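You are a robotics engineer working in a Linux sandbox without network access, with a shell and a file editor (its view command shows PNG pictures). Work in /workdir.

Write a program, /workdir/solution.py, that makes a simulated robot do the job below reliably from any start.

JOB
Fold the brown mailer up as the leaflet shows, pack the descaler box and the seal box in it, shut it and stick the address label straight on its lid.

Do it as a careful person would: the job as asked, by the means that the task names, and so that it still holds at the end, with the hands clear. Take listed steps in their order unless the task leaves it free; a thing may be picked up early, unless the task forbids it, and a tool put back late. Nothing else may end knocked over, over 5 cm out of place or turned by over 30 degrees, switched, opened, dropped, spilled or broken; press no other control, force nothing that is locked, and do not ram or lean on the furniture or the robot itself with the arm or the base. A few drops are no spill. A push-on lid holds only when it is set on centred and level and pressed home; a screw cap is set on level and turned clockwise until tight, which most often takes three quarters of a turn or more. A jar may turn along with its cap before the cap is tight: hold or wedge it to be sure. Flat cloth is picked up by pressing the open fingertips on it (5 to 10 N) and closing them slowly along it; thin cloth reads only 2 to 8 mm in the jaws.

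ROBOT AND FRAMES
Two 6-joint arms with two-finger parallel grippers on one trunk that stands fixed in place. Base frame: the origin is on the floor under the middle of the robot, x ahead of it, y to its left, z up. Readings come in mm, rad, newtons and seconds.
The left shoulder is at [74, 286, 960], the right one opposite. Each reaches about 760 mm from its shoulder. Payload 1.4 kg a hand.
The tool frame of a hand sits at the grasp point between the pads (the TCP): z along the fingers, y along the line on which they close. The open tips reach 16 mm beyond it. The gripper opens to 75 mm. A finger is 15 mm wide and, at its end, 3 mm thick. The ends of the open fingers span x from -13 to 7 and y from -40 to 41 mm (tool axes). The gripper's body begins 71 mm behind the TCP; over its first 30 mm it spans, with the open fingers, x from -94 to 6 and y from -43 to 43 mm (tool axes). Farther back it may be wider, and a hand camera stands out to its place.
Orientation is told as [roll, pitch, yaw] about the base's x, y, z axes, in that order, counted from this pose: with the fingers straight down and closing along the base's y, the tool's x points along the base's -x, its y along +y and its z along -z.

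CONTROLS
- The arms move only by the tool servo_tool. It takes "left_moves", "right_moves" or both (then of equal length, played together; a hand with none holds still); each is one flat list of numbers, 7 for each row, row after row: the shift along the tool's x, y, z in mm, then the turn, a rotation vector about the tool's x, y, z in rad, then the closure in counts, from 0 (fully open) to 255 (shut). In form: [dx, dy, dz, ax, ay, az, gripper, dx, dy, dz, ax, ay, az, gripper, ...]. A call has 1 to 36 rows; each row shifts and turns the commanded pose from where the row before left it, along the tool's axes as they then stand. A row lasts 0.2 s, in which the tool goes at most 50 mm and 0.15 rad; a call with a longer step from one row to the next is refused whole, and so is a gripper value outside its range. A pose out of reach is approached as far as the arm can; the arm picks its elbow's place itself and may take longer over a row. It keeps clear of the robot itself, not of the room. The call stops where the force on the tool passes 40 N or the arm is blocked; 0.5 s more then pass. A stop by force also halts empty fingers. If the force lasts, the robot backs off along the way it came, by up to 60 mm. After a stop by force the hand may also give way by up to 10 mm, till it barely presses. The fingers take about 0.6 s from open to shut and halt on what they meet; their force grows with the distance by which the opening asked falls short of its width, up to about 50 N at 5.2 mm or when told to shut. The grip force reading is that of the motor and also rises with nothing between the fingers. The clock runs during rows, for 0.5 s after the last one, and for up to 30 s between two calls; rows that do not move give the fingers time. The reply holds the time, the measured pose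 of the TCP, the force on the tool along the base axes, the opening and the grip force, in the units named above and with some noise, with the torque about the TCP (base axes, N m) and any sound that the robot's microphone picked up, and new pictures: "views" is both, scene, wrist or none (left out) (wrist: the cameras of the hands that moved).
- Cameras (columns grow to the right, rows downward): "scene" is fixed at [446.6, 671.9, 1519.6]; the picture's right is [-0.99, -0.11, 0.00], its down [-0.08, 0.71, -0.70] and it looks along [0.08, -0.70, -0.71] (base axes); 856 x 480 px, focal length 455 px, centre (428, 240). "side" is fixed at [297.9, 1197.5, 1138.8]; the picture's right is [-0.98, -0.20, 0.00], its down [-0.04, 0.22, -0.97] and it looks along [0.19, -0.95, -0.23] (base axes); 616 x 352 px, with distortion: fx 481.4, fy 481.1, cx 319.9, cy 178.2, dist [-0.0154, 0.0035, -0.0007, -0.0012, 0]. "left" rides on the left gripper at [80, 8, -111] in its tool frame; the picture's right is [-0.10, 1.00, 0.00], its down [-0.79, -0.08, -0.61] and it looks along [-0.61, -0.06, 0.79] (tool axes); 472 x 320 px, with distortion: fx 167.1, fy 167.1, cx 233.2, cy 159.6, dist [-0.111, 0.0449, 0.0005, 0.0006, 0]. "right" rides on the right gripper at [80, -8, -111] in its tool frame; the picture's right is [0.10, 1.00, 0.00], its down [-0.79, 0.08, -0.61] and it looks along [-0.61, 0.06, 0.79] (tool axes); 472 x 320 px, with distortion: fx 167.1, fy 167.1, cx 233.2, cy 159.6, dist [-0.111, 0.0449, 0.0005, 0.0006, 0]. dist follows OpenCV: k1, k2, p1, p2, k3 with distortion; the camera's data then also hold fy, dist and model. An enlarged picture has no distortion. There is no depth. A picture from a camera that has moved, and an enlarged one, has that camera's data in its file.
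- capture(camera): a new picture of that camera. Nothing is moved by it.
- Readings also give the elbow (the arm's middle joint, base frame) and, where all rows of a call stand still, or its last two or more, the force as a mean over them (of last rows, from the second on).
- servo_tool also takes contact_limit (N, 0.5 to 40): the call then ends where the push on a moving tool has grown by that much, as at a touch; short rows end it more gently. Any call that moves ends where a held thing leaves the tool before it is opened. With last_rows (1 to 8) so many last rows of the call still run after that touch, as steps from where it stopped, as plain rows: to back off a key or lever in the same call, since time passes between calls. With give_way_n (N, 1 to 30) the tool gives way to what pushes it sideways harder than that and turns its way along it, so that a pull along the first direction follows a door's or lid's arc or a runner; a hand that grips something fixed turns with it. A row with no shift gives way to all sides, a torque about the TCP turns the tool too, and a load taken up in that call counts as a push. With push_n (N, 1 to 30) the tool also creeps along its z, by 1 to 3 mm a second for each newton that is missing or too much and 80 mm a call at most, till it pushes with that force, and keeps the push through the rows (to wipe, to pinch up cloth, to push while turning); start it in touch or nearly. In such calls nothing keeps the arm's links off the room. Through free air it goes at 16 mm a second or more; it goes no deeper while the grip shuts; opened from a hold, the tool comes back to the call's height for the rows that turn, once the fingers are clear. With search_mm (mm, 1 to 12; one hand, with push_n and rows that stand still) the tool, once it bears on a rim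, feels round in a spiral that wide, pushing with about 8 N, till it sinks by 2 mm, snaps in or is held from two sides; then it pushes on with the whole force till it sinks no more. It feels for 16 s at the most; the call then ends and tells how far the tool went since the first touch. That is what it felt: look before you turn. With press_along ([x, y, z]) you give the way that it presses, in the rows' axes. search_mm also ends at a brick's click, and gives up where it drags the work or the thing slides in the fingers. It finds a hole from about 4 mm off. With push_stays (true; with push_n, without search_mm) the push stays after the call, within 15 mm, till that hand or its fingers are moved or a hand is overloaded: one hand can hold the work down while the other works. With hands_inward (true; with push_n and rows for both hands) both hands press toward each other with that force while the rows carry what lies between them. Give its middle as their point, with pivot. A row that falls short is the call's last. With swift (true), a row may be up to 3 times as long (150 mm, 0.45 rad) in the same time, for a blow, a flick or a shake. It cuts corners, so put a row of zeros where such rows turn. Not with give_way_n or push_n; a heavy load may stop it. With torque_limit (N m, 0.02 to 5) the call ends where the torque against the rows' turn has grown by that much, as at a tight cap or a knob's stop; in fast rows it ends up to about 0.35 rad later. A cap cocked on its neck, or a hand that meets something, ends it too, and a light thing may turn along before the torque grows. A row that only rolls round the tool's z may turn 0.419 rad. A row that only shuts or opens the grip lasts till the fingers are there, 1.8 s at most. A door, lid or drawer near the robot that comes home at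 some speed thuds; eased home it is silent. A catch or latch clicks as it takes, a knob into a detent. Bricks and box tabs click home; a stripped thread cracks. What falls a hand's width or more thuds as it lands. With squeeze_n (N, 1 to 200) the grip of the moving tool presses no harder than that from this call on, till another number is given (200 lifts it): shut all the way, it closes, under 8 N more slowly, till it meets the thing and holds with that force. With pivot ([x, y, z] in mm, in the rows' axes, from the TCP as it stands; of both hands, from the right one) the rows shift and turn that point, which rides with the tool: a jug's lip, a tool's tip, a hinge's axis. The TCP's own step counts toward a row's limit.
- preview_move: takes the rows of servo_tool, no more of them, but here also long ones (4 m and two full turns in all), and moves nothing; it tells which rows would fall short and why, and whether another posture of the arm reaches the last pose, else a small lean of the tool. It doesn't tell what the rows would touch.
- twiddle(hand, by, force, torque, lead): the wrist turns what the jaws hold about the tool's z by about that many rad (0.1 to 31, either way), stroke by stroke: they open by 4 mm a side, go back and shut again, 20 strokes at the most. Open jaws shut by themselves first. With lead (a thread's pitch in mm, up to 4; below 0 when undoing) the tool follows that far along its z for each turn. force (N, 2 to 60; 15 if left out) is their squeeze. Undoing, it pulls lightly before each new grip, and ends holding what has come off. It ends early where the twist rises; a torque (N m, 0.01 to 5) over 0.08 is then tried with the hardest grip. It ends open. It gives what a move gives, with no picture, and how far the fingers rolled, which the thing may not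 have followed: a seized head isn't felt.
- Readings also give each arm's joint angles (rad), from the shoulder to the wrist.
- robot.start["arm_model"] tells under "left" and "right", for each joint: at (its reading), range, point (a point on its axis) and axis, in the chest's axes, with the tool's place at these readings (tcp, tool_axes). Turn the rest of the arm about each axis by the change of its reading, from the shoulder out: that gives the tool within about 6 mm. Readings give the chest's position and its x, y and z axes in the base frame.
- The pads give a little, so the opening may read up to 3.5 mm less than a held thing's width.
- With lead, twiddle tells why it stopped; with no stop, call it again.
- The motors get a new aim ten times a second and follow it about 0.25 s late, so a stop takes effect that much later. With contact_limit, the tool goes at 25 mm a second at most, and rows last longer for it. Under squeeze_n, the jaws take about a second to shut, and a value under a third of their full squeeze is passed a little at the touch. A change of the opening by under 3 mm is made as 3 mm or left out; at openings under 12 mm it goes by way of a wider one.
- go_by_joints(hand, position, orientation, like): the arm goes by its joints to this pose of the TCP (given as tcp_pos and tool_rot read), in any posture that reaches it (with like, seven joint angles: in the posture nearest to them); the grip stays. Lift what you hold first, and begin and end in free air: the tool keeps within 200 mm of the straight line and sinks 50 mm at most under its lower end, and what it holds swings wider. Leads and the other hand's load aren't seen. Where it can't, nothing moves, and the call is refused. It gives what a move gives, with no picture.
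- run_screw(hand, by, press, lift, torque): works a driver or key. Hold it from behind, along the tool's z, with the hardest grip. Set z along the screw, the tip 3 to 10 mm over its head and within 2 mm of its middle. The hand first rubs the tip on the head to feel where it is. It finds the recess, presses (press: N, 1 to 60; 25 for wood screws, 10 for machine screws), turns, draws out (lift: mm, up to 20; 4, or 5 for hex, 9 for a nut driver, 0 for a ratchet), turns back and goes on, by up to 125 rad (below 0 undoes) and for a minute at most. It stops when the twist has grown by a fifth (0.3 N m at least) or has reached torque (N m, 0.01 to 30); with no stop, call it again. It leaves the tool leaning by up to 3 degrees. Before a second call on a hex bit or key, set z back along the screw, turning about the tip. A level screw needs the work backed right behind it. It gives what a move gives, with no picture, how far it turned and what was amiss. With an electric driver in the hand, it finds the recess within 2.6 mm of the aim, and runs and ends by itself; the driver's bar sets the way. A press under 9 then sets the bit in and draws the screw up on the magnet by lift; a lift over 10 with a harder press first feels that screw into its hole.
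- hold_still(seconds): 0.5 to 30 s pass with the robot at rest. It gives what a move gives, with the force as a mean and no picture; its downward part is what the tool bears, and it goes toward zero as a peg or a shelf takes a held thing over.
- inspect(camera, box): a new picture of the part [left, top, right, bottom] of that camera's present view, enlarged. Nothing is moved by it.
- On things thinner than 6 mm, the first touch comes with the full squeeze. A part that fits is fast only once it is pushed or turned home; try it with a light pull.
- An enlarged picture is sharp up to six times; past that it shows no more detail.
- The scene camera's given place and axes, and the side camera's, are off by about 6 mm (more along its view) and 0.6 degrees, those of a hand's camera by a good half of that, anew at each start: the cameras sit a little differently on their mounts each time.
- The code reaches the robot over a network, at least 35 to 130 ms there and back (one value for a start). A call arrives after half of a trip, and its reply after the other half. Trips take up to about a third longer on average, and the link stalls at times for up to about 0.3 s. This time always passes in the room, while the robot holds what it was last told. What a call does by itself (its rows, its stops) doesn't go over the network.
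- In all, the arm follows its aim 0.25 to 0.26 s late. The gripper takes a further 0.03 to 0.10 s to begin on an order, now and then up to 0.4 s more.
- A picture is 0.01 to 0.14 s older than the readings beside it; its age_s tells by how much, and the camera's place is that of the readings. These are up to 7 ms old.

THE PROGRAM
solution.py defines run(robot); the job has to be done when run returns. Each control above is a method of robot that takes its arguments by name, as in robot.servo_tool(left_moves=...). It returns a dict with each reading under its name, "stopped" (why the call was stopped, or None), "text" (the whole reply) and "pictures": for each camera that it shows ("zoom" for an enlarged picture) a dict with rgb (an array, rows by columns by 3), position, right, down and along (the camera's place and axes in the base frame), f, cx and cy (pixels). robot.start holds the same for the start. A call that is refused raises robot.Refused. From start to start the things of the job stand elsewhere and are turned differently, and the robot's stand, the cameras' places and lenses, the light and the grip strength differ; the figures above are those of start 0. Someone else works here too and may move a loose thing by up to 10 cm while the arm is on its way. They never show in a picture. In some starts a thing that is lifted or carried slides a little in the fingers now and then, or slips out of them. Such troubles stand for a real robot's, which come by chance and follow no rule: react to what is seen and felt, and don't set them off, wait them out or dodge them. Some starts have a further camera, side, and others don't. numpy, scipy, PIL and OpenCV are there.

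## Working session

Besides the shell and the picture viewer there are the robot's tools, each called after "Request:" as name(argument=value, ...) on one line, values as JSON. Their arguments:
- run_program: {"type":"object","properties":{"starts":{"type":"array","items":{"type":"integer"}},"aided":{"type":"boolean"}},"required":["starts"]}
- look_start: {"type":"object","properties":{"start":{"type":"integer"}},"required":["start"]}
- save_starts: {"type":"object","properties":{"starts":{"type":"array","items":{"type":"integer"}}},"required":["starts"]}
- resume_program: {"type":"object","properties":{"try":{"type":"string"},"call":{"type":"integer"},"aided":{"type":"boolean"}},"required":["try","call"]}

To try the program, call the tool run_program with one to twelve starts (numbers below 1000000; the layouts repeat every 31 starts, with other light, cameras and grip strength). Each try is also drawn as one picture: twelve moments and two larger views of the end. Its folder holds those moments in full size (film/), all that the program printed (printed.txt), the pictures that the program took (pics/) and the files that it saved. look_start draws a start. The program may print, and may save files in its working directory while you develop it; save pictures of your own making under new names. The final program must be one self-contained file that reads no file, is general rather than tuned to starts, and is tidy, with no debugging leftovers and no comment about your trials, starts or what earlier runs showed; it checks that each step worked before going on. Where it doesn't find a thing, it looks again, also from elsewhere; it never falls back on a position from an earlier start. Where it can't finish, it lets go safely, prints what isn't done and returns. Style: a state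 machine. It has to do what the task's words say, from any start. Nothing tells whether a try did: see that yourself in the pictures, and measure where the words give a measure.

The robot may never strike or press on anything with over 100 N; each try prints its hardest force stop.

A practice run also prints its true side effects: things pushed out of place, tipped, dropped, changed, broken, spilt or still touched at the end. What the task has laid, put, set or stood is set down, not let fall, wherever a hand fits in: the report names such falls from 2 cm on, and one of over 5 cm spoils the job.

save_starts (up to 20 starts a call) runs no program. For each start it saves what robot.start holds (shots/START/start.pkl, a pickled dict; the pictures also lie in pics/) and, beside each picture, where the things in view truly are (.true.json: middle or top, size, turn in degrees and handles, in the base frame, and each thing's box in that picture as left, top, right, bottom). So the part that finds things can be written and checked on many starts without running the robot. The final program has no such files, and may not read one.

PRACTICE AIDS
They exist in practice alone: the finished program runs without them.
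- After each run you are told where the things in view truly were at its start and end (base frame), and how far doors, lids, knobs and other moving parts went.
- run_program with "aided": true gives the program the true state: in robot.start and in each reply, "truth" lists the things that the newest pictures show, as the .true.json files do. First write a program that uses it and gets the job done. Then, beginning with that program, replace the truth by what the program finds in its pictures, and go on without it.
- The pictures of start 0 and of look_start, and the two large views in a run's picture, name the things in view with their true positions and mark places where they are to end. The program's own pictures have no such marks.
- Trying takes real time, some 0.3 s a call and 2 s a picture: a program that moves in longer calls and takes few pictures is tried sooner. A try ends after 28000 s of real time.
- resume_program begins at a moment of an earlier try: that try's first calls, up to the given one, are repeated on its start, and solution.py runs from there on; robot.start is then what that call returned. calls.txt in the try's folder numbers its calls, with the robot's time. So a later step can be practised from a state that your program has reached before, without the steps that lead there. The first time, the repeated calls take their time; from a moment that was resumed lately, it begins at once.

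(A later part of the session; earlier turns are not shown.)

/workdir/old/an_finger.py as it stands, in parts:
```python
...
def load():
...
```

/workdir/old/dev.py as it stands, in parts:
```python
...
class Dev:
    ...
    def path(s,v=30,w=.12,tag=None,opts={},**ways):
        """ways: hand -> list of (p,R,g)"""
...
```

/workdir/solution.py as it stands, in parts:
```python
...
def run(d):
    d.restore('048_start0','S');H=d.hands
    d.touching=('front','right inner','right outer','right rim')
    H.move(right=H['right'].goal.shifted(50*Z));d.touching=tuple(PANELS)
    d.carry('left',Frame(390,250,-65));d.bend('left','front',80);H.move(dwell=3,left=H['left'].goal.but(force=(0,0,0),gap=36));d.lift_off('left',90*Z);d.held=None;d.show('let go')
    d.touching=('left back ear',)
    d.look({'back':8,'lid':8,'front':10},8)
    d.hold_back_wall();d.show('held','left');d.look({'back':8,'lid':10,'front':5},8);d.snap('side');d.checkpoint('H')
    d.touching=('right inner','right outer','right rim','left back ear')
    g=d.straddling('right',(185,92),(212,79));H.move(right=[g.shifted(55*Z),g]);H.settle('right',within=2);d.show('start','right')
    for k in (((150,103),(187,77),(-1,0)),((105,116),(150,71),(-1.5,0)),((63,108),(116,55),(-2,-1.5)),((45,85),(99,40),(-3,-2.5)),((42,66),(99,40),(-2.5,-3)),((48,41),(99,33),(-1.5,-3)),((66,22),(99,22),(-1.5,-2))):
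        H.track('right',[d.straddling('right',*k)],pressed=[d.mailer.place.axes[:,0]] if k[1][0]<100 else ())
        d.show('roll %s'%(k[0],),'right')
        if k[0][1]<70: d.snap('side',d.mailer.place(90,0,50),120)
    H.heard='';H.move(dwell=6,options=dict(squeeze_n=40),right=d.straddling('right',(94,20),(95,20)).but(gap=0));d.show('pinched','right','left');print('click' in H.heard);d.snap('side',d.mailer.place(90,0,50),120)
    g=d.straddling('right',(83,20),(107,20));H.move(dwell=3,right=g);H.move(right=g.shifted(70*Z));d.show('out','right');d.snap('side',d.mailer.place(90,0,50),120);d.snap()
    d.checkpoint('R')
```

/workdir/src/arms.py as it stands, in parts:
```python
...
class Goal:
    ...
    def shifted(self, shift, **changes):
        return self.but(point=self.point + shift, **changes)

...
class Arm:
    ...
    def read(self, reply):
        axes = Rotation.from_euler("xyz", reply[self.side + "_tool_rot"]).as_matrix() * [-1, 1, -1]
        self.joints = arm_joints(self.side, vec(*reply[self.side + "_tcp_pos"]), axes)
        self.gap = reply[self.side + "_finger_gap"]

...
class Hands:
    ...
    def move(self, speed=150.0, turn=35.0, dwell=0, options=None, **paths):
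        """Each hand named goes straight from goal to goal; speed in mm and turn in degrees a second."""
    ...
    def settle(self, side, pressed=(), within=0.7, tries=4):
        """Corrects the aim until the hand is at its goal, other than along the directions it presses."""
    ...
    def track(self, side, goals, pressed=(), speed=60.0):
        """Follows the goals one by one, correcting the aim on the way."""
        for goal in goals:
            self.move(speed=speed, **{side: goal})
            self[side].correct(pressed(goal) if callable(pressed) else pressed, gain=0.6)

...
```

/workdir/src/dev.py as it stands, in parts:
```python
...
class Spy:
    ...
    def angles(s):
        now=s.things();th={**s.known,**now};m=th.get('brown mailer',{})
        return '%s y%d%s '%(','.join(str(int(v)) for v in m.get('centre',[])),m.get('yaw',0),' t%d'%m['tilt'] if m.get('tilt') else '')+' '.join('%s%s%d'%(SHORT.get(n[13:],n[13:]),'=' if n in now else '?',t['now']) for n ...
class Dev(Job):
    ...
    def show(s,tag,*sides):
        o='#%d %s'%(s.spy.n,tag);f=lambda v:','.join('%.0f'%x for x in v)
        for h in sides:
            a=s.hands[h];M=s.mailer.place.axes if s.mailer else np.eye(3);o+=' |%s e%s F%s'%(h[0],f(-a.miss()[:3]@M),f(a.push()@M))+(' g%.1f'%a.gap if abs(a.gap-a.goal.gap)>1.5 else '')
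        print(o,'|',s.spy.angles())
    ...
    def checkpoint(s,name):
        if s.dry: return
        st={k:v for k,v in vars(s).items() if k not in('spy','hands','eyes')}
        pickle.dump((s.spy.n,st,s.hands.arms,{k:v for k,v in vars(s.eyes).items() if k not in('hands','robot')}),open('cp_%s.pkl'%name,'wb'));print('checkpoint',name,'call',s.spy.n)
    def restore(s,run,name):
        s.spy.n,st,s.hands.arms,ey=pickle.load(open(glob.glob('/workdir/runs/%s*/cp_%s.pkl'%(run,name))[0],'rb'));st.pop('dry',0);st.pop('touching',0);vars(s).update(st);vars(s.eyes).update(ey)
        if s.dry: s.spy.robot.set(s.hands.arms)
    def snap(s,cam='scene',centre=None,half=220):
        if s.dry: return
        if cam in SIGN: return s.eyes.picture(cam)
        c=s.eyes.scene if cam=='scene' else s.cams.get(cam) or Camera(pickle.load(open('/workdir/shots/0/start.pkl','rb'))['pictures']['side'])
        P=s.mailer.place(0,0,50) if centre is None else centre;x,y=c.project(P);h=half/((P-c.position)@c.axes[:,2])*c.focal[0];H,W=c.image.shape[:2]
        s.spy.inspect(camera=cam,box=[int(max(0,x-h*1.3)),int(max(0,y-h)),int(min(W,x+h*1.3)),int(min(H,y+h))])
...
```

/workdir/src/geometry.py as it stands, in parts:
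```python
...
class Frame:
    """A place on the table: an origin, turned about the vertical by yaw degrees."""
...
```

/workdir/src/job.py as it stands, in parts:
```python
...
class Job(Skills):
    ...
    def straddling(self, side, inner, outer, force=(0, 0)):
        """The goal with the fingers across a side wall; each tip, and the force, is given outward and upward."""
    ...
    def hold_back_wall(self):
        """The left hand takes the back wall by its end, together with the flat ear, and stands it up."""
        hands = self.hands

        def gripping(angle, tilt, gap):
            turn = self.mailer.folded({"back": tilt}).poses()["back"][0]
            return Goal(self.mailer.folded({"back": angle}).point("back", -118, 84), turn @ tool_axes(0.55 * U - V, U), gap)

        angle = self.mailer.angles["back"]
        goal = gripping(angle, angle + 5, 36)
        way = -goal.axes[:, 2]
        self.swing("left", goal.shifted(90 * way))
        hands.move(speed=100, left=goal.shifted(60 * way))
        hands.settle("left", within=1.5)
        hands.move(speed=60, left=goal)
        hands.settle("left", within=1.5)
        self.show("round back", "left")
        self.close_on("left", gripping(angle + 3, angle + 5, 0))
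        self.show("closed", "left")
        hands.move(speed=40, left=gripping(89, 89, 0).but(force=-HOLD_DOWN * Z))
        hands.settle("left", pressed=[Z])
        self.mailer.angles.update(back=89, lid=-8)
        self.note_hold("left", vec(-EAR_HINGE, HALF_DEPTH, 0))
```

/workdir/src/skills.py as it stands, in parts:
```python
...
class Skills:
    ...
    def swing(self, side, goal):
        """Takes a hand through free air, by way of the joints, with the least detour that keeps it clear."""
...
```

```bash
cd /workdir; cat mock.py fit.py; cat old/exp_040.py; cat /tmp/t.py
```

```text
"""dry run: python3 mock.py START ; ideal arms, drawn pictures; reports clearances"""
import sys,glob,json,pickle,runpy,os; sys.path.insert(0,'/workdir/src')
import dev
from dev import *
class Mock:
    dry=True
    class Refused(Exception): pass
    def __init__(s,n):
        s.start=pickle.load(open(f'/workdir/shots/{n}/start.pkl','rb'));s.r=dict(s.start);s.k=0
        s.c={h:[*arm_points(h,Arm(h,s.r).joints)[:2],0] for h in SIGN};s.job=None
    def set(s,arms):
        s.c={h:[*arm_points(h,a.aim)[:2],255*(1-a.goal.gap/75)] for h,a in arms.items()}
    def out(s):
        for h,c in s.c.items():
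            p,R=c[:2]
            if s.job and h in s.loaded: p,R,_=arm_points(h,s.loaded[h])
            s.r[h+'_tcp_pos']=list(p);s.r[h+'_tool_rot']=list(Rotation.from_matrix(R*[-1,1,-1]).as_euler('xyz'));s.r[h+'_finger_gap']=75*(1-c[2]/255)
        return dict(s.r,stopped=None,text='')
    loaded={}
    def __getattr__(s,n): return lambda **k:s.out()
def play(self,steps,options):
    """ideal motion, with checks"""
    w={};job=JOB[0];job.spy.n+=1
    for goals in (dict(zip(steps,row)) for row in zip(*steps.values())):
        for h,g in goals.items():
            a=self[h];a.goal=g;a.trim=np.zeros(6);a.aim=a.aim_for(g);a.joints=a.joints_for(g);a.gap=g.gap
            for q in(a.aim,a.joints):
                if joint_room(q)<.1: w[h+' reach']=min(w.get(h+' reach',(9,)),(round(joint_room(q),2),str(np.degrees(q).round())))
            if min(a.aim[4],np.pi-a.aim[4])<.2: w[h+' singular']=1
        def low(k,v,lim):
            if v<lim: w[k]=min(w.get(k,99),round(v))
        sp={h:arm_spheres(h,self[h].aim,self[h].gap) for h in SIGN};low('arms(aim)',gap_between(*sp.values()),5)
        for h in steps: low(h+' trunk',gap_to_trunk(sp[h]),0)
        sp={h:arm_spheres(h,self[h].joints,self[h].gap) for h in SIGN};low('arms',gap_between(*sp.values()),5)
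        for h in steps:
            g=goals[h];P=hand_points(g.gap)@g.axes.T+g.position;low(h+' table',min(P[:,2].min(),(sp[h][:29,2]-sp[h][:29,3]).min())-TABLE,-.5)
            low(h+' board',(np.hypot(np.maximum(sp[h][:,1]-20,0),np.maximum(sp[h][:,2]-830,0))-sp[h][:,3]).min() if getattr(job,'mind_board',True) else 9,0)
            if job.mailer:
                for name,(T,sh) in job.mailer.poses().items():
                    if name in getattr(job,'touching',()) or not any(abs(job.mailer.angles[k])>5 for k in chain(name)): continue
                    L=(sp[h][:,:3]-sh)@T;poly=np.float32(PANELS[name][3]);near=abs(L[:,2]-1.5)<sp[h][:,3]+1
                    for l,r in zip(L[near],sp[h][near,3]):
                        if r>11: low(h+' '+name,np.hypot(max(0,-cv2.pointPolygonTest(poly,(l[0],l[1]),True)),l[2]-1.5)-r-1.5,0)
    if w:
        f=[x for x in traceback.extract_stack() if x.filename.endswith(('job.py','solution.py','skills.py'))][-1];key=(f.name,f.lineno,tuple(w))
        if key not in SAID or os.environ.get('ALL'): print('MOCK',f.name,f.lineno,w,file=sys.stderr)
        SAID.add(key)
SAID=set()
def chain(n): return [] if n is None else [n]+chain(PANELS[n][0])
def hand_points(gap):
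    P=[(x,s*(gap/2+y),z) for s in(-1,1) for x,z,t in((7,16,3),(-7,16,3),(-22,-3,8),(-44,-23,15),(-64,-36,20),(-101,-47,25),(7,-50,25),(7,-70,27),(-94,-70,27)) for y in(0,t)]
    return np.array(P+[(x,y,z) for x in(-94,6) for y in(-43,43) for z in(-71,-101)]+[(x,y,z) for x in(70,105) for y in(-22,22) for z in(-100,-136)],float)
JOB=[]
if __name__=='__main__':
    Hands.play=play;Hands.settle=lambda *a,**k:None;Arm.correct=lambda *a,**k:None;Hands.wait=lambda *a,**k:None
    init=Dev.__init__
    def init2(s,r): init(s,r);JOB.append(s)
    Dev.__init__=init2;n=int(sys.argv[1]) if len(sys.argv)>1 else 0
    def fb(s): s.park('left','right');x,y,a=json.load(open('/workdir/truepose.json'))[n];s.mailer=Mailer(Frame(x,y,np.degrees(a)))
    Dev.find_blank=fb
    def cal(s):
        for h in SIGN:
            G=s.calibration_goals(h,11)
            for g in G: s.swing(h,g)
            s.park(h)
        s.misses=0
    Dev.calibrate=cal
    os.makedirs('/tmp/mock',exist_ok=True);os.chdir('/tmp/mock')
    if not os.environ.get('V'): sys.stdout=open('out.txt','w')
    try: runpy.run_path('/workdir/solution.py')['run'](Mock(n))
    finally: print('mock done',file=sys.stderr)
"""offline clearance model + orientation search"""
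import sys; sys.path.insert(0,'/workdir/src')
from dev import *
from scipy.spatial import ConvexHull
import itertools
S0=pickle.load(open('/workdir/shots/0/start.pkl','rb'));ARM={h:Arm(h,S0) for h in SIGN}
PROF=[(16,-7,3),(-3,-22,9),(-23,-44,16),(-36,-64,20),(-47,-101,24),(-71,-101,27)]
FV=[np.array([(x,y,z) for z,xb,t in (a,b) for x in (7,xb) for y in (0,t)],float) for a,b in zip(PROF,PROF[1:])]
def box(x,y,z): return np.array(list(itertools.product(x,y,z)),float)
def cyl(x,r,z): return np.array([(x+r*np.cos(a),r*np.sin(a),k) for a in np.arange(8)*np.pi/4 for k in z])
BV=[box((-94,6),(-43,43),(-71,-101)),cyl(-43,31,(-101,-200)),box((0,80),(-10,10),(-108,-128)),box((72,107),(-22,22),(-100,-138))]
def eq(v): return np.unique(ConvexHull(v).equations.round(5),axis=0)
FE=[eq(v) for v in FV];BE=[eq(v) for v in BV]
def hand_sd(g,P,part=None):
    L=(P-g.position)@g.axes;F=L.copy();F[:,1]=abs(F[:,1])-g.gap/2
    d=[(F@e[:,:3].T+e[:,3]).max(1) for e in FE]+[(L@e[:,:3].T+e[:,3]).max(1) for e in BE]
    return np.min(d if part is None else [d[i] for i in part],0)
def hand_verts(g):
    F=np.vstack(FV)+[0,g.gap/2,0];return np.vstack([F,F*[1,-1,1]]+BV)@g.axes.T+g.position
def dense(step=5.):
    o={};grid=np.mgrid[-240:240:step,-130:310:step].reshape(2,-1).T
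    for n,(*_,c) in PANELS.items():
        e=EDGES[n][0];o[n]=np.vstack([e[:len(e)//2]+1.5*Z]+[vec(*p,1.5) for p in grid if cv2.pointPolygonTest(np.float32(c),p,False)>0])
    return o
DENSE=dense()
def cloud(m): return {n:DENSE[n]@T.T+s for n,(T,s) in m.poses().items()}
def jroom(h,g,a=None):
    a=a or ARM[h];return np.degrees(min(joint_room(a.joints_for(g)),joint_room(a.aim_for(g))))
def clear(h,g,cl,touch=(),other=None,board=True,arm=None):
    """clearances by name; for touched panels only the parts beyond the tips count"""
    a=arm or ARM[h];q=a.joints_for(g);o={'joint':jroom(h,g,a)};sp=arm_spheres(h,q,g.gap);V_=hand_verts(g)
    far=np.linalg.norm(V_-g.position,axis=1)>np.hypot(g.gap/2+10,30)
    o['table']=min(V_[far,2].min(),(sp[:22,2]-sp[:22,3]).min())-TABLE;o['trunk']=gap_to_trunk(sp)+15
    if board: o['board']=(np.hypot(np.maximum(sp[:,1]-22,0),np.maximum(sp[:,2]-830,0))-sp[:,3]).min()
    for n,P in cl.items():
        if P[:,2].max()<TABLE+5: continue
        near=P[np.linalg.norm(P-g.position,axis=1)<260]
        if n in touch: near=near[np.linalg.norm(near-g.point,axis=1)>20]
        d=hand_sd(g,near).min()-1.5 if len(near) else 99
        o[n]=min(d*3+6 if n in touch else d,(np.linalg.norm(P[::6,None]-sp[None,:22,:3],axis=2)-sp[:22,3]).min())
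    if other is not None: o['arms']=gap_between(sp,arm_spheres(OTHER[h],ARM[OTHER[h]].joints_for(other),other.gap))+8
    return o
def worst(o,n=3): return ' '.join('%s=%.0f'%kv for kv in sorted(o.items(),key=lambda kv:kv[1])[:n])
def ori(lu,lv,az): return leaning(lu,lv,vec(*polar(az),0))
def search(h,make,m,touch=(),other=None,lus=range(-60,61,15),lvs=range(-60,61,15),azs=range(0,360,30),top=6,board=True,states=None):
    """make(axes,state)->goal ; states: list of mailers"""
    states=states or [m];cls=[cloud(s) for s in states];res=[]
    for lu,lv,az in itertools.product(lus,lvs,azs):
        gs=[make(s.place.axes@ori(lu,lv,az),s) for s in states]
        if min(jroom(h,g) for g in gs)<3: continue
        o={}
        for g,cl in zip(gs,cls):
            for k,v in clear(h,g,cl,touch,other,board).items(): o[k]=min(o.get(k,999),v)
            if min(o.values())<-8: break
        res.append((min(o.values())+.05*sum(min(v,30) for v in sorted(o.values())[:4]),(lu,lv,az),o))
    for s,k,o in sorted(res,key=lambda r:-r[0])[:top]: print('  ',k,worst(o,4))
def but(m,**a): return Mailer(m.place,{**m.angles,**{k.replace('_',' '):v for k,v in a.items()}})
def push(m,panel,spot,axes,gap=0,finger=None,off=0):
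    T,s=m.poses()[panel];return touching(T@vec(*spot,-off)+s,axes,T[:,2],gap,2,finger)
import sys; sys.path.insert(0,'/workdir/src')
from dev import *
@experiment
def run(d):
    d.restore('024_start0','A');H=d.hands
    d.touching=('flap','lid','back','right wing')
    d.raise_back_wall();d.checkpoint('B');d.touching=()
    m=d.mailer;P=m.place;A=P.axes;T,_=m.poses()['flap']
    g=Goal(m.point('flap',0,268),T@tool_axes(vec(.5,-1,0),-X),50,at=(0,0,0))
    d.swing('left',g.shifted(75*T[:,1]));H.settle('left',within=2);d.touching=('flap','lid');H.move(left=g);H.move(left=g.but(gap=0),dwell=4,options=dict(squeeze_n=25));d.show('gripped','left');d.snap('side')
    shift=vec(0,295-P.origin[1],0);g=g.but(gap=0);g2=g.turned(P(-120,0,0),about(A[:,1],-10)).shifted(shift+6*Z)
    d.mailer.place=P=P.moved(*shift[:2],0);d.touching=tuple(PANELS)
    H.move(speed=80,left=[g.shifted(10*Z),g2]);H.settle('left',within=3);d.show('lifted','left');d.snap('side');d.snap()
    ax=A@leaning(10,52,-U);low=lambda v:touching(P(-24,v,1),ax,-Z)
    d.swing('right',low(-145).shifted(70*Z));H.move(right=low(-142).shifted(2*Z));H.settle('right',within=2);d.show('entry','right')
    H.move(speed=60,right=low(-102).but(force=A@vec(0,1,-1)));d.show('under','right')
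    H.move(speed=60,left=g.shifted(shift));H.move(left=g.shifted(shift,gap=50),dwell=3);H.move(left=g.shifted(shift+70*T[:,1],gap=50));d.show('down','left','right');d.touching=('front',)
    d.pin('left',P(25,18,CARD),A@leaning(0,0,-U),force=18,above=150);d.show('pinned','left','right')
    d.overfold('right','front',(-24,-113),lambda a:leaning(np.interp(a,(40,120),(12,32)),np.interp(a,(80,130),(54,45)),-U),((25,4),(50,4),(80,4),(110,5),(130,6),(140,10),(146,14)))
    d.lift_off('right',A@vec(-20,-30,90));d.lift_off('left',120*Z);d.show('free')
    d.mailer.angles.update(front=78);d.look({'front':15,'back':10,'lid':10,'left front ear':15,'right front ear':15},15)
    d.checkpoint('F')
import sys; sys.path.insert(0,'/workdir')
from fit import *
n,st,arms,ey=pickle.load(open('/workdir/runs/048_start0/cp_S.pkl','rb'));m0=st['mailer'];ARM.update(arms)
class J: pass
j=J()
for place in (Frame(395,238,-78),Frame(390,245,-65),Frame(400,240,-55),Frame(400,225,-45)):
    j.mailer=m=Mailer(place,{**m0.angles,'back':90,'front':76});T,s=m.poses()['back']
    o=[]
    for k in ((212,72,25,30),(152,42,48,60),(116,55,45,75),(99,40,40,70),(99,35,7,51),(95,22,0,3)):
        g=Job.straddling(j,'right',k[:2],*k[2:]);o.append(worst(clear('right',g,{k:v for k,v in cloud(m).items() if k in('lid','right wing','flap','back','front')}),1))
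    print(place.yaw,o)
    for B,tb in ((90,90),(58,75),(58,58),(68,80),(68,68)):
        m=Mailer(place,{**m0.angles,'back':B,'front':76});T=but(m,back=tb).poses()['back'][0]
        ax=T@tool_axes(vec(np.tan(np.radians(50)),-1,0),X)
        g=Goal(m.point('back',-82,100),ax,0 if B==90 else 40)
        print('   ',B,tb,worst(clear('left',g,cloud(m) if B<90 else {k:v for k,v in cloud(m).items() if k not in('back','left back ear')}),4),np.degrees(ARM['left'].joints_for(g)).round())
```

```bash
cd /workdir; ls runs | tail -5; ls runs/048_start0 runs/048_start0/pics | head -50; ls runs/051*/pics
```

```text
047_start0
048_start0
049_start0
050_start0
051_start0
runs/048_start0:
calls.txt
cp_R.pkl
cp_S.pkl
film
film.png
log.pkl
ov_0289_v0.png
ov_0289_v1.png
ov_0289_v2.png
pics
printed.txt
solution.py

runs/048_start0/pics:
286_right.json
286_right.png
329_zoom.json
329_zoom.png
330_zoom.json
330_zoom.png
331_left.json
331_left.png
332_right.json
332_right.png
342_zoom.json
342_zoom.png
344_zoom.json
344_zoom.png
346_zoom.json
346_zoom.png
348_zoom.json
348_zoom.png
350_zoom.json
350_zoom.png
352_zoom.json
352_zoom.png
355_zoom.json
355_zoom.png
356_zoom.json
356_zoom.png
335_right.json
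335_right.png
346_zoom.json
346_zoom.png
347_left.json
347_left.png
348_right.json
348_right.png
358_zoom.json
358_zoom.png
```

View /workdir/start0/pics/000_scene.png

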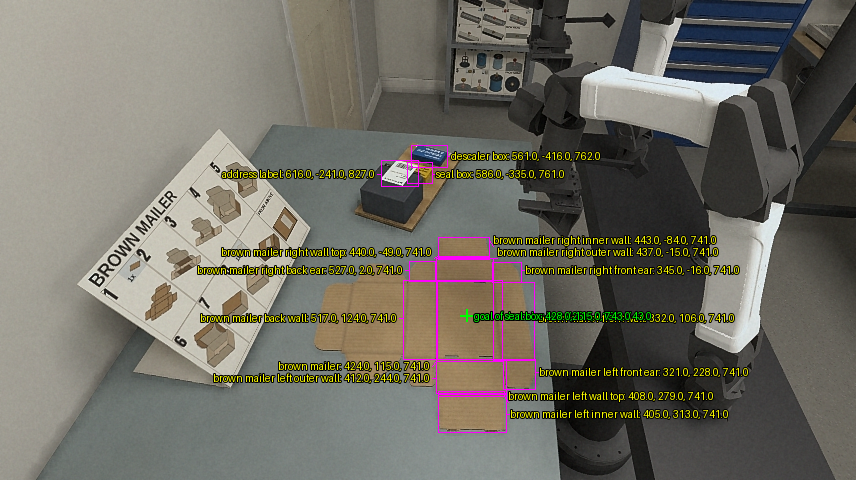

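```bash
cd /workdir; cat mont.py; cat runs/050_start0/printed.txt | tail -30; python3 mont.py 050 3 0.5 'pics/*zoom.png'
```

```text
import sys,glob,cv2,numpy as np,os
# usage: mont.py [run|-] cols scale pattern... ; makes pics/m.png
def last(): return sorted(glob.glob('/workdir/runs/*'))[-1]
run=last() if sys.argv[1]=='-' else glob.glob('/workdir/runs/%s*'%sys.argv[1])[0]
cols=int(sys.argv[2]);sc=float(sys.argv[3]);fs=[]
for p in sys.argv[4:]: fs+=sorted(glob.glob(os.path.join(run,p)))
ims=[]
for f in fs:
    im=cv2.imread(f);im=cv2.resize(im,None,fx=sc,fy=sc,interpolation=cv2.INTER_AREA);cv2.putText(im,os.path.basename(f)[:-4],(3,14),0,.5,(0,255,255),1);ims.append(im)
H=max(i.shape[0] for i in ims);W=max(i.shape[1] for i in ims)
o=np.zeros((H*((len(ims)+cols-1)//cols),W*cols,3),np.uint8)
for k,im in enumerate(ims): o[k//cols*H:k//cols*H+im.shape[0],k%cols*W:k%cols*W+im.shape[1]]=im
cv2.imwrite('/workdir/pics/m.png',o);print(run,len(ims),o.shape)
#292 start |r e1,-1,-1 F-0,-0,0 | 404,238,742 y-76 B=58 F=89 lbe=-4 lfe=-1 rbe=69 rfe=85 RI=2 RO=42 RT=20
#293 roll (187, 60, 35, 45, 1) |r e1,4,4 F-1,1,-1 | 404,238,742 y-76 B=58 F=89 lbe?-4 lfe=-1 rbe=69 rfe=87 RI=2 RO=54 RT=20
#294 roll (152, 42, 48, 60, 2) |r e-1,0,4 F-3,1,-2 | 404,238,742 y-76 B=58 F=89 lbe?-4 lfe=-1 rbe=83 rfe=88 RI=2 RO=79 RT=22
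#295 roll (124, 38, 48, 60, 2.5) |r e9,-5,-5 F-7,4,-7 | 404,240,741 y-75 B=58 F=89 lbe?-4 lfe=-1 rbe=95 rfe=90 RI=4 RO=90 RT=37
#296 roll (99, 36, 48, 62, 3) |r e13,6,-2 F-9,4,-8 | 405,253,741 y-72 B=59 F=89 lbe?-4 lfe=-1 rbe=100 rfe=92 RI=10 RO=90 RT=49
#297 roll (99, 34, 35, 62, 3) |r e10,12,10 F-7,3,-8 | 405,259,741 y-71 B=59 F=89 lbe?-4 lfe=-1 rbe=100 rfe=106 RI=18 RO=91 RT=47
#298 roll (99, 34, 20, 58, 3) |r e-3,16,24 F-4,1,-8 | 405,259,741 y-71 B=59 F=89 lbe?-4 lfe=-1 rbe=100 rfe=104 RI=38 RO=90 RT=41
#300 roll (99, 32, 8, 54, 3) |r e-6,15,37 F-5,2,-11 | 405,259,741 y-71 B=59 F=89 lbe?-4 lfe=-1 rbe=100 rfe=108 RI=47 RO=91 RT=37
#302 roll (99, 28, 0, 46, 3) |r e-14,15,46 F-4,2,-13 | 405,259,741 y-71 B=60 F=89 lbe?-4 lfe=-1 rbe=100 rfe=108 RI=54 RO=91 RT=34
#304 roll (99, 22, 0, 30, 3) |r e-25,16,52 F-3,0,-11 | 405,259,741 y-71 B=60 F=89 lbe?-4 lfe=-1 rbe=100 rfe=103 RI=53 RO=90 RT=36
#306 pinched |r e-31,15,56 F0,-1,-10 |l e-12,1,-1 F2,-1,-14 g2.3 | 405,259,741 y-71 B=61 F=89 lbe?-4 lfe=-1 rbe=98 rfe=89 RI=46 RO=89 RT=40
False
#309 out |r e-2,-18,-7 F1,-3,0 | 401,255,742 y-74 B=61 F=90 lbe=-4 lfe=-1 rbe=78 rfe=88 RI=47 RO=70 RT=41
checkpoint R call 311
/workdir/runs/050_start0 7 (720, 1284, 3)
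```

View /workdir/pics/m.png

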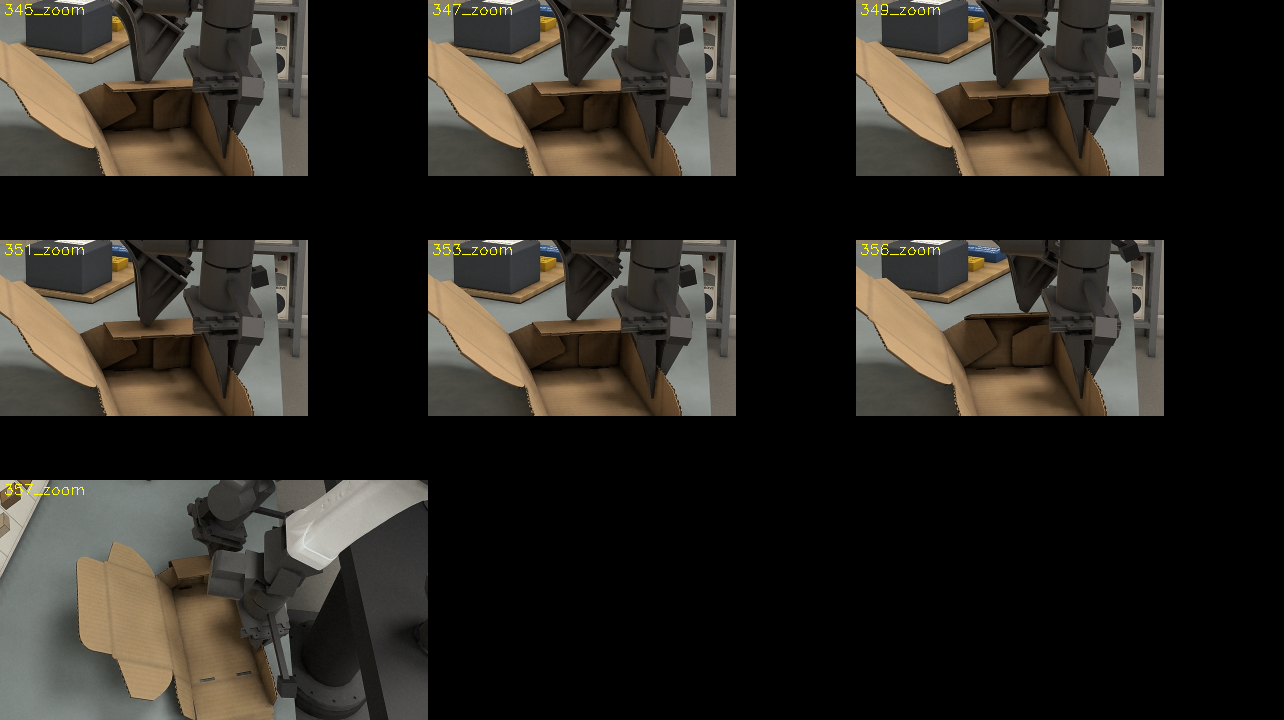

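```bash
cd /workdir; python3 - <<'E'
import re
s=open('src/job.py').read()
s=s.replace('goal = gripping(angle, angle + 5, 36)','tilt = max(angle + 5, 72)\n        goal = gripping(angle, tilt, 40)').replace('gripping(angle + 3, angle + 5, 0))','gripping(angle + 3, tilt, 0))')
open('src/job.py','w').write(s)
s=open('solution.py').read()
s=s.replace('Frame(390,250,-65)','Frame(400,242,-57)')
open('solution.py','w').write(s)
E
python3 mock.py 0
```

```text
mock done
```

Request:
resume_program(try="048_start0", call=289, aided=true)

```text
start 0: the program ran to its end; ended at 516 s after 48 calls; force stops 0; side effects: sp box left back ear is still touched; picture: runs/052_start0/film.png
truly, at the start (base frame, mm): brown mailer middle [424.0, 115.0, 741.0], turned -84.0 degrees; descaler box middle [561.0, -416.0, 762.0], turned -17.0 degrees; brown mailer inside top [428.0, 115.0, 743.0], turned -84.0 degrees; seal box middle [586.0, -335.0, 761.0], turned -17.0 degrees; address label middle [616.0, -241.0, 827.0], turned -17.0 degrees; brown mailer right front ear middle [345.0, -16.0, 741.0], turned to -0.0 degrees (shut 90.0, open 0.0); brown mailer front wall middle [332.0, 106.0, 741.0], turned to 0.0 degrees (shut 90.0, open 0.0); brown mailer right outer wall middle [437.0, -15.0, 741.0], turned to 0.0 degrees (shut 90.0, open 0.0); brown mailer right wall top middle [440.0, -49.0, 741.0], turned to 0.0 degrees (shut 90.0, open 0.0); brown mailer left front ear middle [321.0, 228.0, 741.0], turned to -0.0 degrees (shut 90.0, open 0.0); brown mailer right inner wall middle [443.0, -84.0, 741.0], turned to 0.0 degrees (shut 90.0, open 0.0); brown mailer left outer wall middle [412.0, 244.0, 741.0], turned to 0.0 degrees (shut 90.0, open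 0.0); brown mailer right back ear middle [527.0, 2.0, 741.0], turned to 0.0 degrees (shut 90.0, open 0.0); brown mailer back wall middle [517.0, 124.0, 741.0], turned to -0.0 degrees (shut 90.0, open 0.0); brown mailer left wall top middle [408.0, 279.0, 741.0], turned to 0.0 degrees (shut 90.0, open 0.0); brown mailer left inner wall middle [405.0, 313.0, 741.0], turned to 0.0 degrees (shut 90.0, open 0.0)
truly, at the end (base frame, mm): brown mailer middle [407.0, 245.0, 744.0], turned -53.0 degrees; descaler box middle [561.0, -416.0, 762.0], turned -17.0 degrees; brown mailer inside top [410.0, 247.0, 745.0], turned -53.0 degrees; seal box middle [586.0, -335.0, 761.0], turned -17.0 degrees; address label middle [616.0, -241.0, 827.0], turned -17.0 degrees; brown mailer left back ear middle [386.0, 382.0, 771.0], turned to -5.5 degrees (shut 90.0, open 0.0); brown mailer left outer wall middle [329.0, 349.0, 741.0], turned to 1.2 degrees (shut 90.0, open 0.0); brown mailer right lid wing middle [539.0, 208.0, 866.0], turned to -0.0 degrees (shut 90.0, open 0.0); brown mailer right back ear middle [501.0, 181.0, 776.0], turned to 61.8 degrees (shut 90.0, open 0.0); brown mailer left lid wing middle [407.0, 386.0, 861.0], turned to 0.0 degrees (shut 90.0, open 0.0); brown mailer left wall top middle [309.0, 377.0, 742.0], turned to -0.0 degrees (shut 90.0, open 0.0); brown mailer right front ear middle [431.0, 135.0, 782.0], turned to 72.3 degrees (shut 90.0, open 0.0); brown mailer left inner wall middle [288.0, 405.0, 742.0], turned to 0.0 degrees (shut 90.0, open 0.0); brown mailer right outer wall middle [484.0, 141.0, 750.0], turned to 6.5 degrees (shut 90.0, open 0.0); brown mailer right wall top middle [504.0, 113.0, 756.0], turned to 19.6 degrees (shut 90.0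, open 0.0); brown mailer back wall middle [456.0, 282.0, 775.0], turned to 89.2 degrees (shut 90.0, open 0.0)
truly, parts that move: brown mailer right front ear turns from 90 (shut) to 0 (open) degrees: -0 at the start, -0 to 88 on the way, 72.3 at the end; brown mailer front wall turns from 90 (shut) to 0 (open) degrees: 0 at the start, 0 to 90.2 on the way, 72.9 at the end; brown mailer right outer wall turns from 90 (shut) to 0 (open) degrees: 0 at the start, 0 to 42.8 on the way, 6.5 at the end; brown mailer right wall top turns from 90 (shut) to 0 (open) degrees: 0 at the start, 0 to 20.1 on the way, 19.6 at the end; brown mailer left front ear turns from 90 (shut) to 0 (open) degrees: -0 at the start, -1 to -0 on the way, -1 at the end; brown mailer right inner wall turns from 90 (shut) to 0 (open) degrees: 0 at the start, 0 to 2 on the way, 1.8 at the end; brown mailer left outer wall turns from 90 (shut) to 0 (open) degrees: 0 at the start, 0 to 1.2 on the way, 1.2 at the end; brown mailer right back ear turns from 90 (shut) to 0 (open) degrees: 0 at the start, 0 to 69.6 on the way, 61.8 at the end
#299 let go | 393,244,741 y-59 B=59 F=76 lbe=-4 lfe=-1 rbe=69 rfe=72 RI=2 RO=39 RT=20
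   seen  q0.67 ~1 ~1 ~1 [396.9 240. ] -59.1 front=76 back=57 lid=-17 flap=-1 lfe=-2 lbe=-2 rfe=66 rbe=73 ro=43 rr=13 ri=8
#309 round back |l e1,0,-0 F-0,0,1 | 393,244,741 y-59 B=59 F?76 lbe=-4 lfe=-1 LID=-19 rbe?69 rfe=72 RI=2 RO?39 RT=20
#310 closed |l e2,-2,3 F-0,1,-0 g2.1 | 409,244,741 y-53 B=71 F?76 lbe=-6 lfe=-1 LID=-20 rbe?69 rfe=72 RI=2 RO?39 RT=19
#314 held |l e5,3,4 F-4,-1,-16 g2.1 | 409,245,743 y-52 t1 B=89 F=75 lbe=-6 lfe=-1 LID=-20 rbe?69 rfe=72 RI?2 RO?39 RT?19
   seen  q0.53 ~2 ~2 ~1 [411.8 241. ] -52.7 front=76 back=84 lid=-15 flap=-1 lfe=-2 lbe=-2 rfe=66 rbe=73 ro=43 rr=13 ri=8
checkpoint H call 318
#321 start |r e-0,1,1 F0,-0,0 | 410,245,743 y-52 t1 B=89 F?75 lbe=-6 lfe?-1 LO=1 LID?-20 rbe=69 rfe=72 RI=1 RO=8 RT=19
#322 roll (150, 103) |r e-1,-4,-7 F0,-0,1 | 410,245,743 y-52 t1 B?89 F?75 lbe=-6 lfe?-1 LO=1 LID?-20 rbe=69 rfe=72 RI=1 RO=8 RT=19
#323 roll (105, 116) |r e-5,-2,-1 F-0,0,1 | 410,245,743 y-52 t1 B?89 F?75 lbe=-6 lfe?-1 LO=1 LID?-20 rbe=69 rfe=72 RI=1 RO=8 RT=19
#324 roll (63, 108) |r e-3,-6,-5 F-0,0,-0 | 410,245,743 y-52 t1 B?89 F?75 lbe=-6 lfe?-1 LO=1 LID?-20 rbe=69 rfe=72 RI=1 RO=8 RT=19
#325 roll (45, 85) |r e-6,-2,2 F-1,0,-1 | 408,245,743 y-53 t1 B?89 F=76 lbe=-6 lfe?-1 LO=1 LID?-20 rbe=69 rfe=74 RI?1 RO=9 RT=19
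#326 roll (42, 66) |r e-5,-1,-2 F-0,0,-1 | 407,245,743 y-53 t1 B=89 F=74 lbe=-5 lfe?-1 LO=1 LID?-20 rbe=69 rfe=76 RI?1 RO=8 RT=19
#328 roll (48, 41) |r e-1,1,-0 F-0,0,-1 | 407,245,743 y-53 t1 B=89 F=73 lbe=-5 lfe?-1 LO=1 LID?-20 rbe=69 rfe=79 RI?1 RO=8 RT=19
#330 roll (66, 22) |r e-3,2,1 F-0,0,-1 | 406,245,743 y-54 t1 B=89 F=72 lbe=-5 lfe?-1 LO=1 LID?-20 rbe=69 rfe=85 RI?1 RO=9 RT=19
#332 pinched |r e2,5,3 F0,-1,1 |l e4,2,4 F-3,-1,-16 g2.1 | 406,245,743 y-54 t1 B=89 F?72 lbe=-5 lfe?-1 LO=1 LID?-20 rbe=66 rfe=88 RI=1 RO=8 RT=19
False
#335 out |r e3,9,13 F0,-1,-0 | 407,245,744 y-54 t1 B=89 F?72 lbe=-5 lfe?-1 LO=1 LID?-20 rbe=61 rfe=72 RI?1 RO=6 RT=19
checkpoint R call 337
```

```bash
cd /workdir; python3 mont.py - 3 0.55 'pics/*zoom.png'; python3 - <<'E'
import pickle
for l in pickle.load(open('/workdir/runs/052_start0/log.pkl','rb'))[28:34]: print(l)
E
```

```text
/workdir/runs/052_start0 9 (792, 1413, 3)
(318, 'inspect', '410,245,743 y-52 t1 B=89 F=75 lbe=-6 lfe=-1 LID=-20 rbe?69 rfe=72 RI?2 RO?39 RT?19', None)
(319, 'servo_tool', '410,245,743 y-52 t1 B=89 F?75 lbe=-6 lfe?-1 LO=1 LID?-20 rbe=69 rfe=72 RI=1 RO=8 RT=19', 499.3)
(320, 'servo_tool', '410,245,743 y-52 t1 B=89 F?75 lbe=-6 lfe?-1 LO=1 LID?-20 rbe=69 rfe=72 RI=1 RO=8 RT=19', 500.4)
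(321, 'servo_tool', '410,245,743 y-52 t1 B=89 F?75 lbe=-6 lfe?-1 LO=1 LID?-20 rbe=69 rfe=72 RI=1 RO=8 RT=19', 501.4)
(322, 'servo_tool', '410,245,743 y-52 t1 B?89 F?75 lbe=-6 lfe?-1 LO=1 LID?-20 rbe=69 rfe=72 RI=1 RO=8 RT=19', 502.6)
(323, 'servo_tool', '410,245,743 y-52 t1 B?89 F?75 lbe=-6 lfe?-1 LO=1 LID?-20 rbe=69 rfe=72 RI=1 RO=8 RT=19', 504.0)
```

View /workdir/pics/m.png

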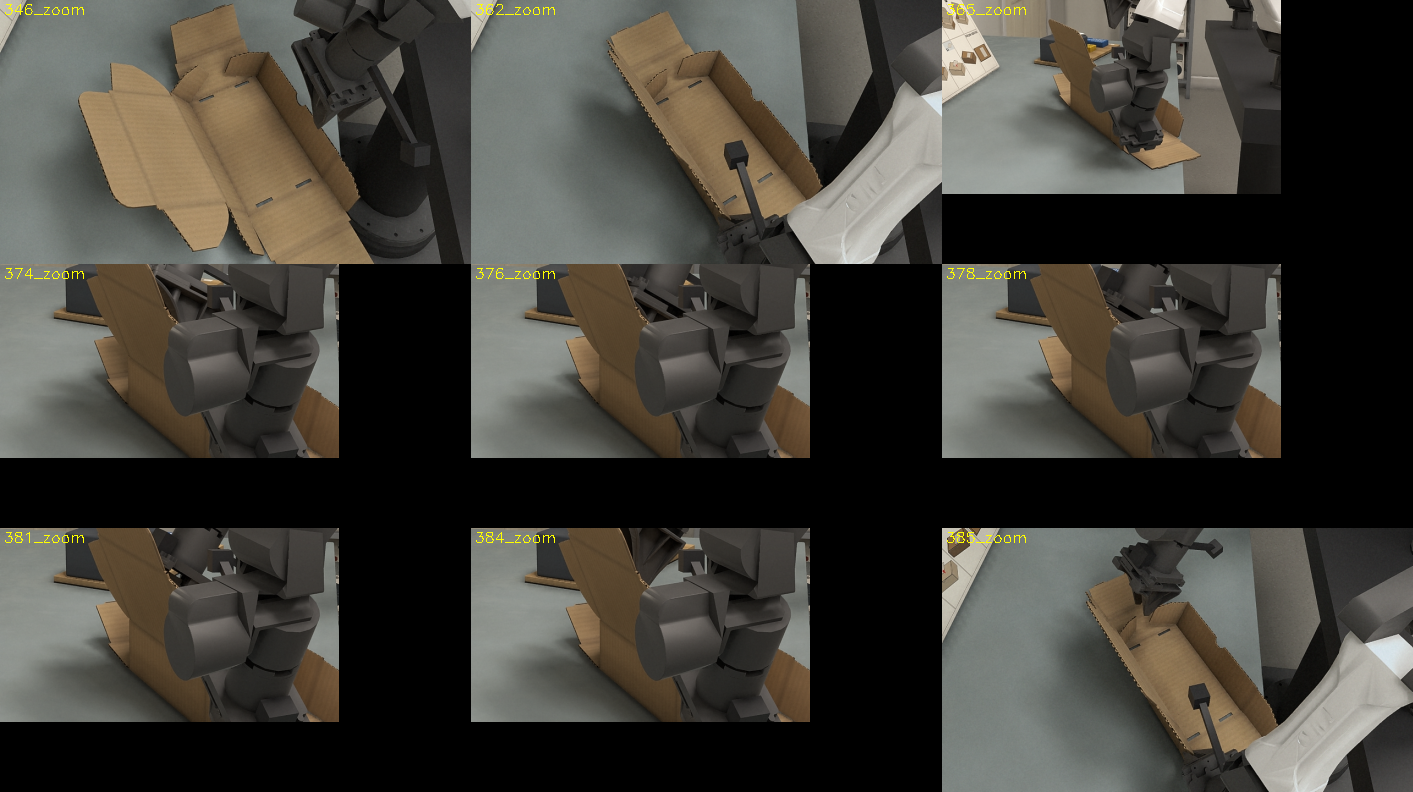

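```bash
cd /workdir; cat > solution.py <<'E'
import sys; sys.path.insert(0,'/workdir/src')
from dev import *
@experiment
def run(d):
    d.restore('052_start0','H');H=d.hands
    d.mailer.angles.update(back=89)
    d.touching=('right inner','right outer','right rim','left back ear')
    g=d.straddling('right',(215,75),(242,62));d.swing('right',g.shifted(70*Z));H.move(right=g);H.settle('right',within=2);d.show('start','right')
    for k in (((180,85),(207,70),(0,0)),((150,103),(187,77),(-1,0)),((105,116),(150,71),(-1.5,0)),((63,108),(116,55),(-2,-1.5)),((45,85),(99,40),(-3,-2.5)),((42,66),(99,40),(-2.5,-3)),((48,41),(99,33),(-1.5,-3)),((66,22),(99,22),(-1.5,-2))):
        H.track('right',[d.straddling('right',*k)],pressed=[d.mailer.place.axes[:,0]] if k[1][0]<100 else ())
        d.show('roll %s'%(k[0],),'right')
        if k[0][1]<70: d.snap('scene',d.mailer.place(90,0,50),120)
    H.heard='';H.move(dwell=6,options=dict(squeeze_n=40),right=d.straddling('right',(94,20),(95,20)).but(gap=0));d.show('pinched','right','left');print('click' in H.heard);d.snap('scene',d.mailer.place(90,0,50),120)
    g=d.straddling('right',(83,20),(107,20));H.move(dwell=3,right=g);H.move(right=g.shifted(70*Z));d.show('out','right');d.snap('scene',d.mailer.place(90,0,50),120);d.snap()
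    d.checkpoint('R')
E
python3 mock.py 0
```

```text
MOCK swing 59 {'right reach': (np.float64(0.06), '[ 29.  65.  32.  48. 118.   9.]')}
MOCK run 14 {'right reach': (np.float64(0.05), '[51. 69. 31. 45. 84. 13.]')}
mock done
```

Request:
resume_program(try="052_start0", call=318, aided=true)

```text
start 0: the program ran to its end; ended at 518 s after 20 calls; force stops 0; side effects: sp box left back ear is still touched; picture: runs/053_start0/film.png
truly, at the start (base frame, mm): brown mailer middle [424.0, 115.0, 741.0], turned -84.0 degrees; descaler box middle [561.0, -416.0, 762.0], turned -17.0 degrees; brown mailer inside top [428.0, 115.0, 743.0], turned -84.0 degrees; seal box middle [586.0, -335.0, 761.0], turned -17.0 degrees; address label middle [616.0, -241.0, 827.0], turned -17.0 degrees; brown mailer right front ear middle [345.0, -16.0, 741.0], turned to -0.0 degrees (shut 90.0, open 0.0); brown mailer front wall middle [332.0, 106.0, 741.0], turned to 0.0 degrees (shut 90.0, open 0.0); brown mailer right outer wall middle [437.0, -15.0, 741.0], turned to 0.0 degrees (shut 90.0, open 0.0); brown mailer right wall top middle [440.0, -49.0, 741.0], turned to 0.0 degrees (shut 90.0, open 0.0); brown mailer left front ear middle [321.0, 228.0, 741.0], turned to -0.0 degrees (shut 90.0, open 0.0); brown mailer right inner wall middle [443.0, -84.0, 741.0], turned to 0.0 degrees (shut 90.0, open 0.0); brown mailer left outer wall middle [412.0, 244.0, 741.0], turned to 0.0 degrees (shut 90.0, open 0.0); brown mailer right back ear middle [527.0, 2.0, 741.0], turned to 0.0 degrees (shut 90.0, open 0.0); brown mailer back wall middle [517.0, 124.0, 741.0], turned to -0.0 degrees (shut 90.0, open 0.0); brown mailer left wall top middle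 [408.0, 279.0, 741.0], turned to 0.0 degrees (shut 90.0, open 0.0); brown mailer left inner wall middle [405.0, 313.0, 741.0], turned to 0.0 degrees (shut 90.0, open 0.0)
truly, at the end (base frame, mm): brown mailer middle [409.0, 246.0, 743.0], turned -52.0 degrees; descaler box middle [561.0, -416.0, 762.0], turned -17.0 degrees; brown mailer inside top [412.0, 248.0, 745.0], turned -52.0 degrees; seal box middle [586.0, -335.0, 761.0], turned -17.0 degrees; address label middle [616.0, -241.0, 827.0], turned -17.0 degrees; brown mailer left back ear middle [385.0, 383.0, 771.0], turned to -7.0 degrees (shut 90.0, open 0.0); brown mailer right front ear middle [437.0, 137.0, 781.0], turned to 72.3 degrees (shut 90.0, open 0.0); brown mailer right inner wall middle [503.0, 126.0, 795.0], turned to 2.2 degrees (shut 90.0, open 0.0); brown mailer right back ear middle [500.0, 187.0, 775.0], turned to 73.2 degrees (shut 90.0, open 0.0); brown mailer left outer wall middle [329.0, 348.0, 741.0], turned to 1.0 degrees (shut 90.0, open 0.0); brown mailer left lid wing middle [407.0, 386.0, 861.0], turned to 0.0 degrees (shut 90.0, open 0.0); brown mailer left wall top middle [308.0, 376.0, 742.0], turned to -0.0 degrees (shut 90.0, open 0.0); brown mailer right outer wall middle [489.0, 144.0, 751.0], turned to 11.3 degrees (shut 90.0, open 0.0); brown mailer right wall top middle [507.0, 120.0, 762.0], turned to 88.6 degrees (shut 90.0, open 0.0); brown mailer right lid wing middle [542.0, 212.0, 865.0], turned to -0.0 degrees (shut 90.0, open 0.0); brown mailer left inner wall middle [287.0, 403.0, 742.0], turned to 0.0 degrees (shut 90.0, open 0.0)
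truly, parts that move: brown mailer right front ear turns from 90 (shut) to 0 (open) degrees: -0 at the start, -0 to 102.3 on the way, 72.3 at the end; brown mailer front wall turns from 90 (shut) to 0 (open) degrees: 0 at the start, 0 to 90.2 on the way, 74.6 at the end; brown mailer right outer wall turns from 90 (shut) to 0 (open) degrees: 0 at the start, -3.7 to 42.8 on the way, 11.3 at the end; brown mailer right wall top turns from 90 (shut) to 0 (open) degrees: 0 at the start, 0 to 157.3 on the way, 88.6 at the end; brown mailer left front ear turns from 90 (shut) to 0 (open) degrees: -0 at the start, -1 to -0 on the way, -1 at the end; brown mailer right inner wall turns from 90 (shut) to 0 (open) degrees: 0 at the start, 0 to 12.7 on the way, 2.2 at the end; brown mailer left outer wall turns from 90 (shut) to 0 (open) degrees: 0 at the start, 0 to 1 on the way, 1 at the end; brown mailer right back ear turns from 90 (shut) to 0 (open) degrees: 0 at the start, 0 to 107.5 on the way, 73.2 at the end
#321 start |r e-1,-1,0 F-0,-1,0 | 410,245,743 y-52 t1 B=89 lbe=-6 lfe=-1 LO=1 LID?-20 rbe?69 rfe=72 RI=1 RO=8 RT=19
#322 roll (180, 85) |r e10,-4,-13 F-1,-0,1 | 410,245,743 y-52 t1 B=89 lbe=-6 lfe?-1 LO=1 LID?-20 rbe=69 rfe=72 RI=3 RO=9 RT=23
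#323 roll (150, 103) |r e10,4,3 F-3,0,-0 | 412,245,743 y-51 t1 B?89 lbe=-8 lfe?-1 LO=1 LID?-20 rbe=69 rfe=72 RI=11 RO=9 RT=40
#324 roll (105, 116) |r e-13,1,13 F-1,-1,-1 | 413,246,743 y-51 t1 B?89 lbe=-8 lfe?-1 LO=1 LID?-20 rbe=69 rfe=72 RI=12 RO=9 RT=94
#325 roll (63, 108) |r e-4,-3,2 F-2,0,-1 | 412,246,743 y-51 t1 B?89 lbe=-8 lfe?-1 LO=1 LID?-20 rbe=92 rfe=91 RI=10 RO=17 RT=124
#326 roll (45, 85) |r e8,0,-2 F-4,0,-3 | 412,246,743 y-51 t1 B?89 lbe=-7 lfe?-1 LO=1 LID?-20 rbe=102 rfe=99 RI=10 RO=9 RT=145
#327 roll (42, 66) |r e4,-2,-6 F-3,0,-3 | 411,246,743 y-51 t1 B?89 F=75 lbe=-7 lfe?-1 LO=1 LID?-20 rbe=102 rfe=99 RI=9 RO=6 RT=150
#329 roll (48, 41) |r e-1,-2,-2 F-2,0,-3 | 410,246,743 y-52 t1 B=89 F=75 lbe=-7 lfe?-1 LO=1 LID?-20 rbe=102 rfe=100 RI=9 RO=2 RT=155
#331 roll (66, 22) |r e-4,0,5 F-2,2,-4 | 412,246,743 y-51 t1 B=89 F=75 lbe=-8 lfe?-1 LO=1 LID?-20 rbe=107 rfe=102 RI=10 RO=2 RT=157
#333 pinched |r e-8,4,-5 F0,-1,0 g2.5 |l e3,2,4 F-3,-1,-16 g2.3 | 412,246,743 y-51 t1 B?89 F=75 lbe=-8 lfe?-1 LID?-20 rbe=99 rfe=100 RI=6 RO=5 RT=145
False
#336 out |r e-5,3,-5 F0,-0,0 | 409,246,743 y-52 t1 B?89 F?74 lbe=-7 lfe?-1 LO=1 LID?-20 rbe=73 rfe=72 RI=2 RO=11 RT=89
checkpoint R call 338
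```

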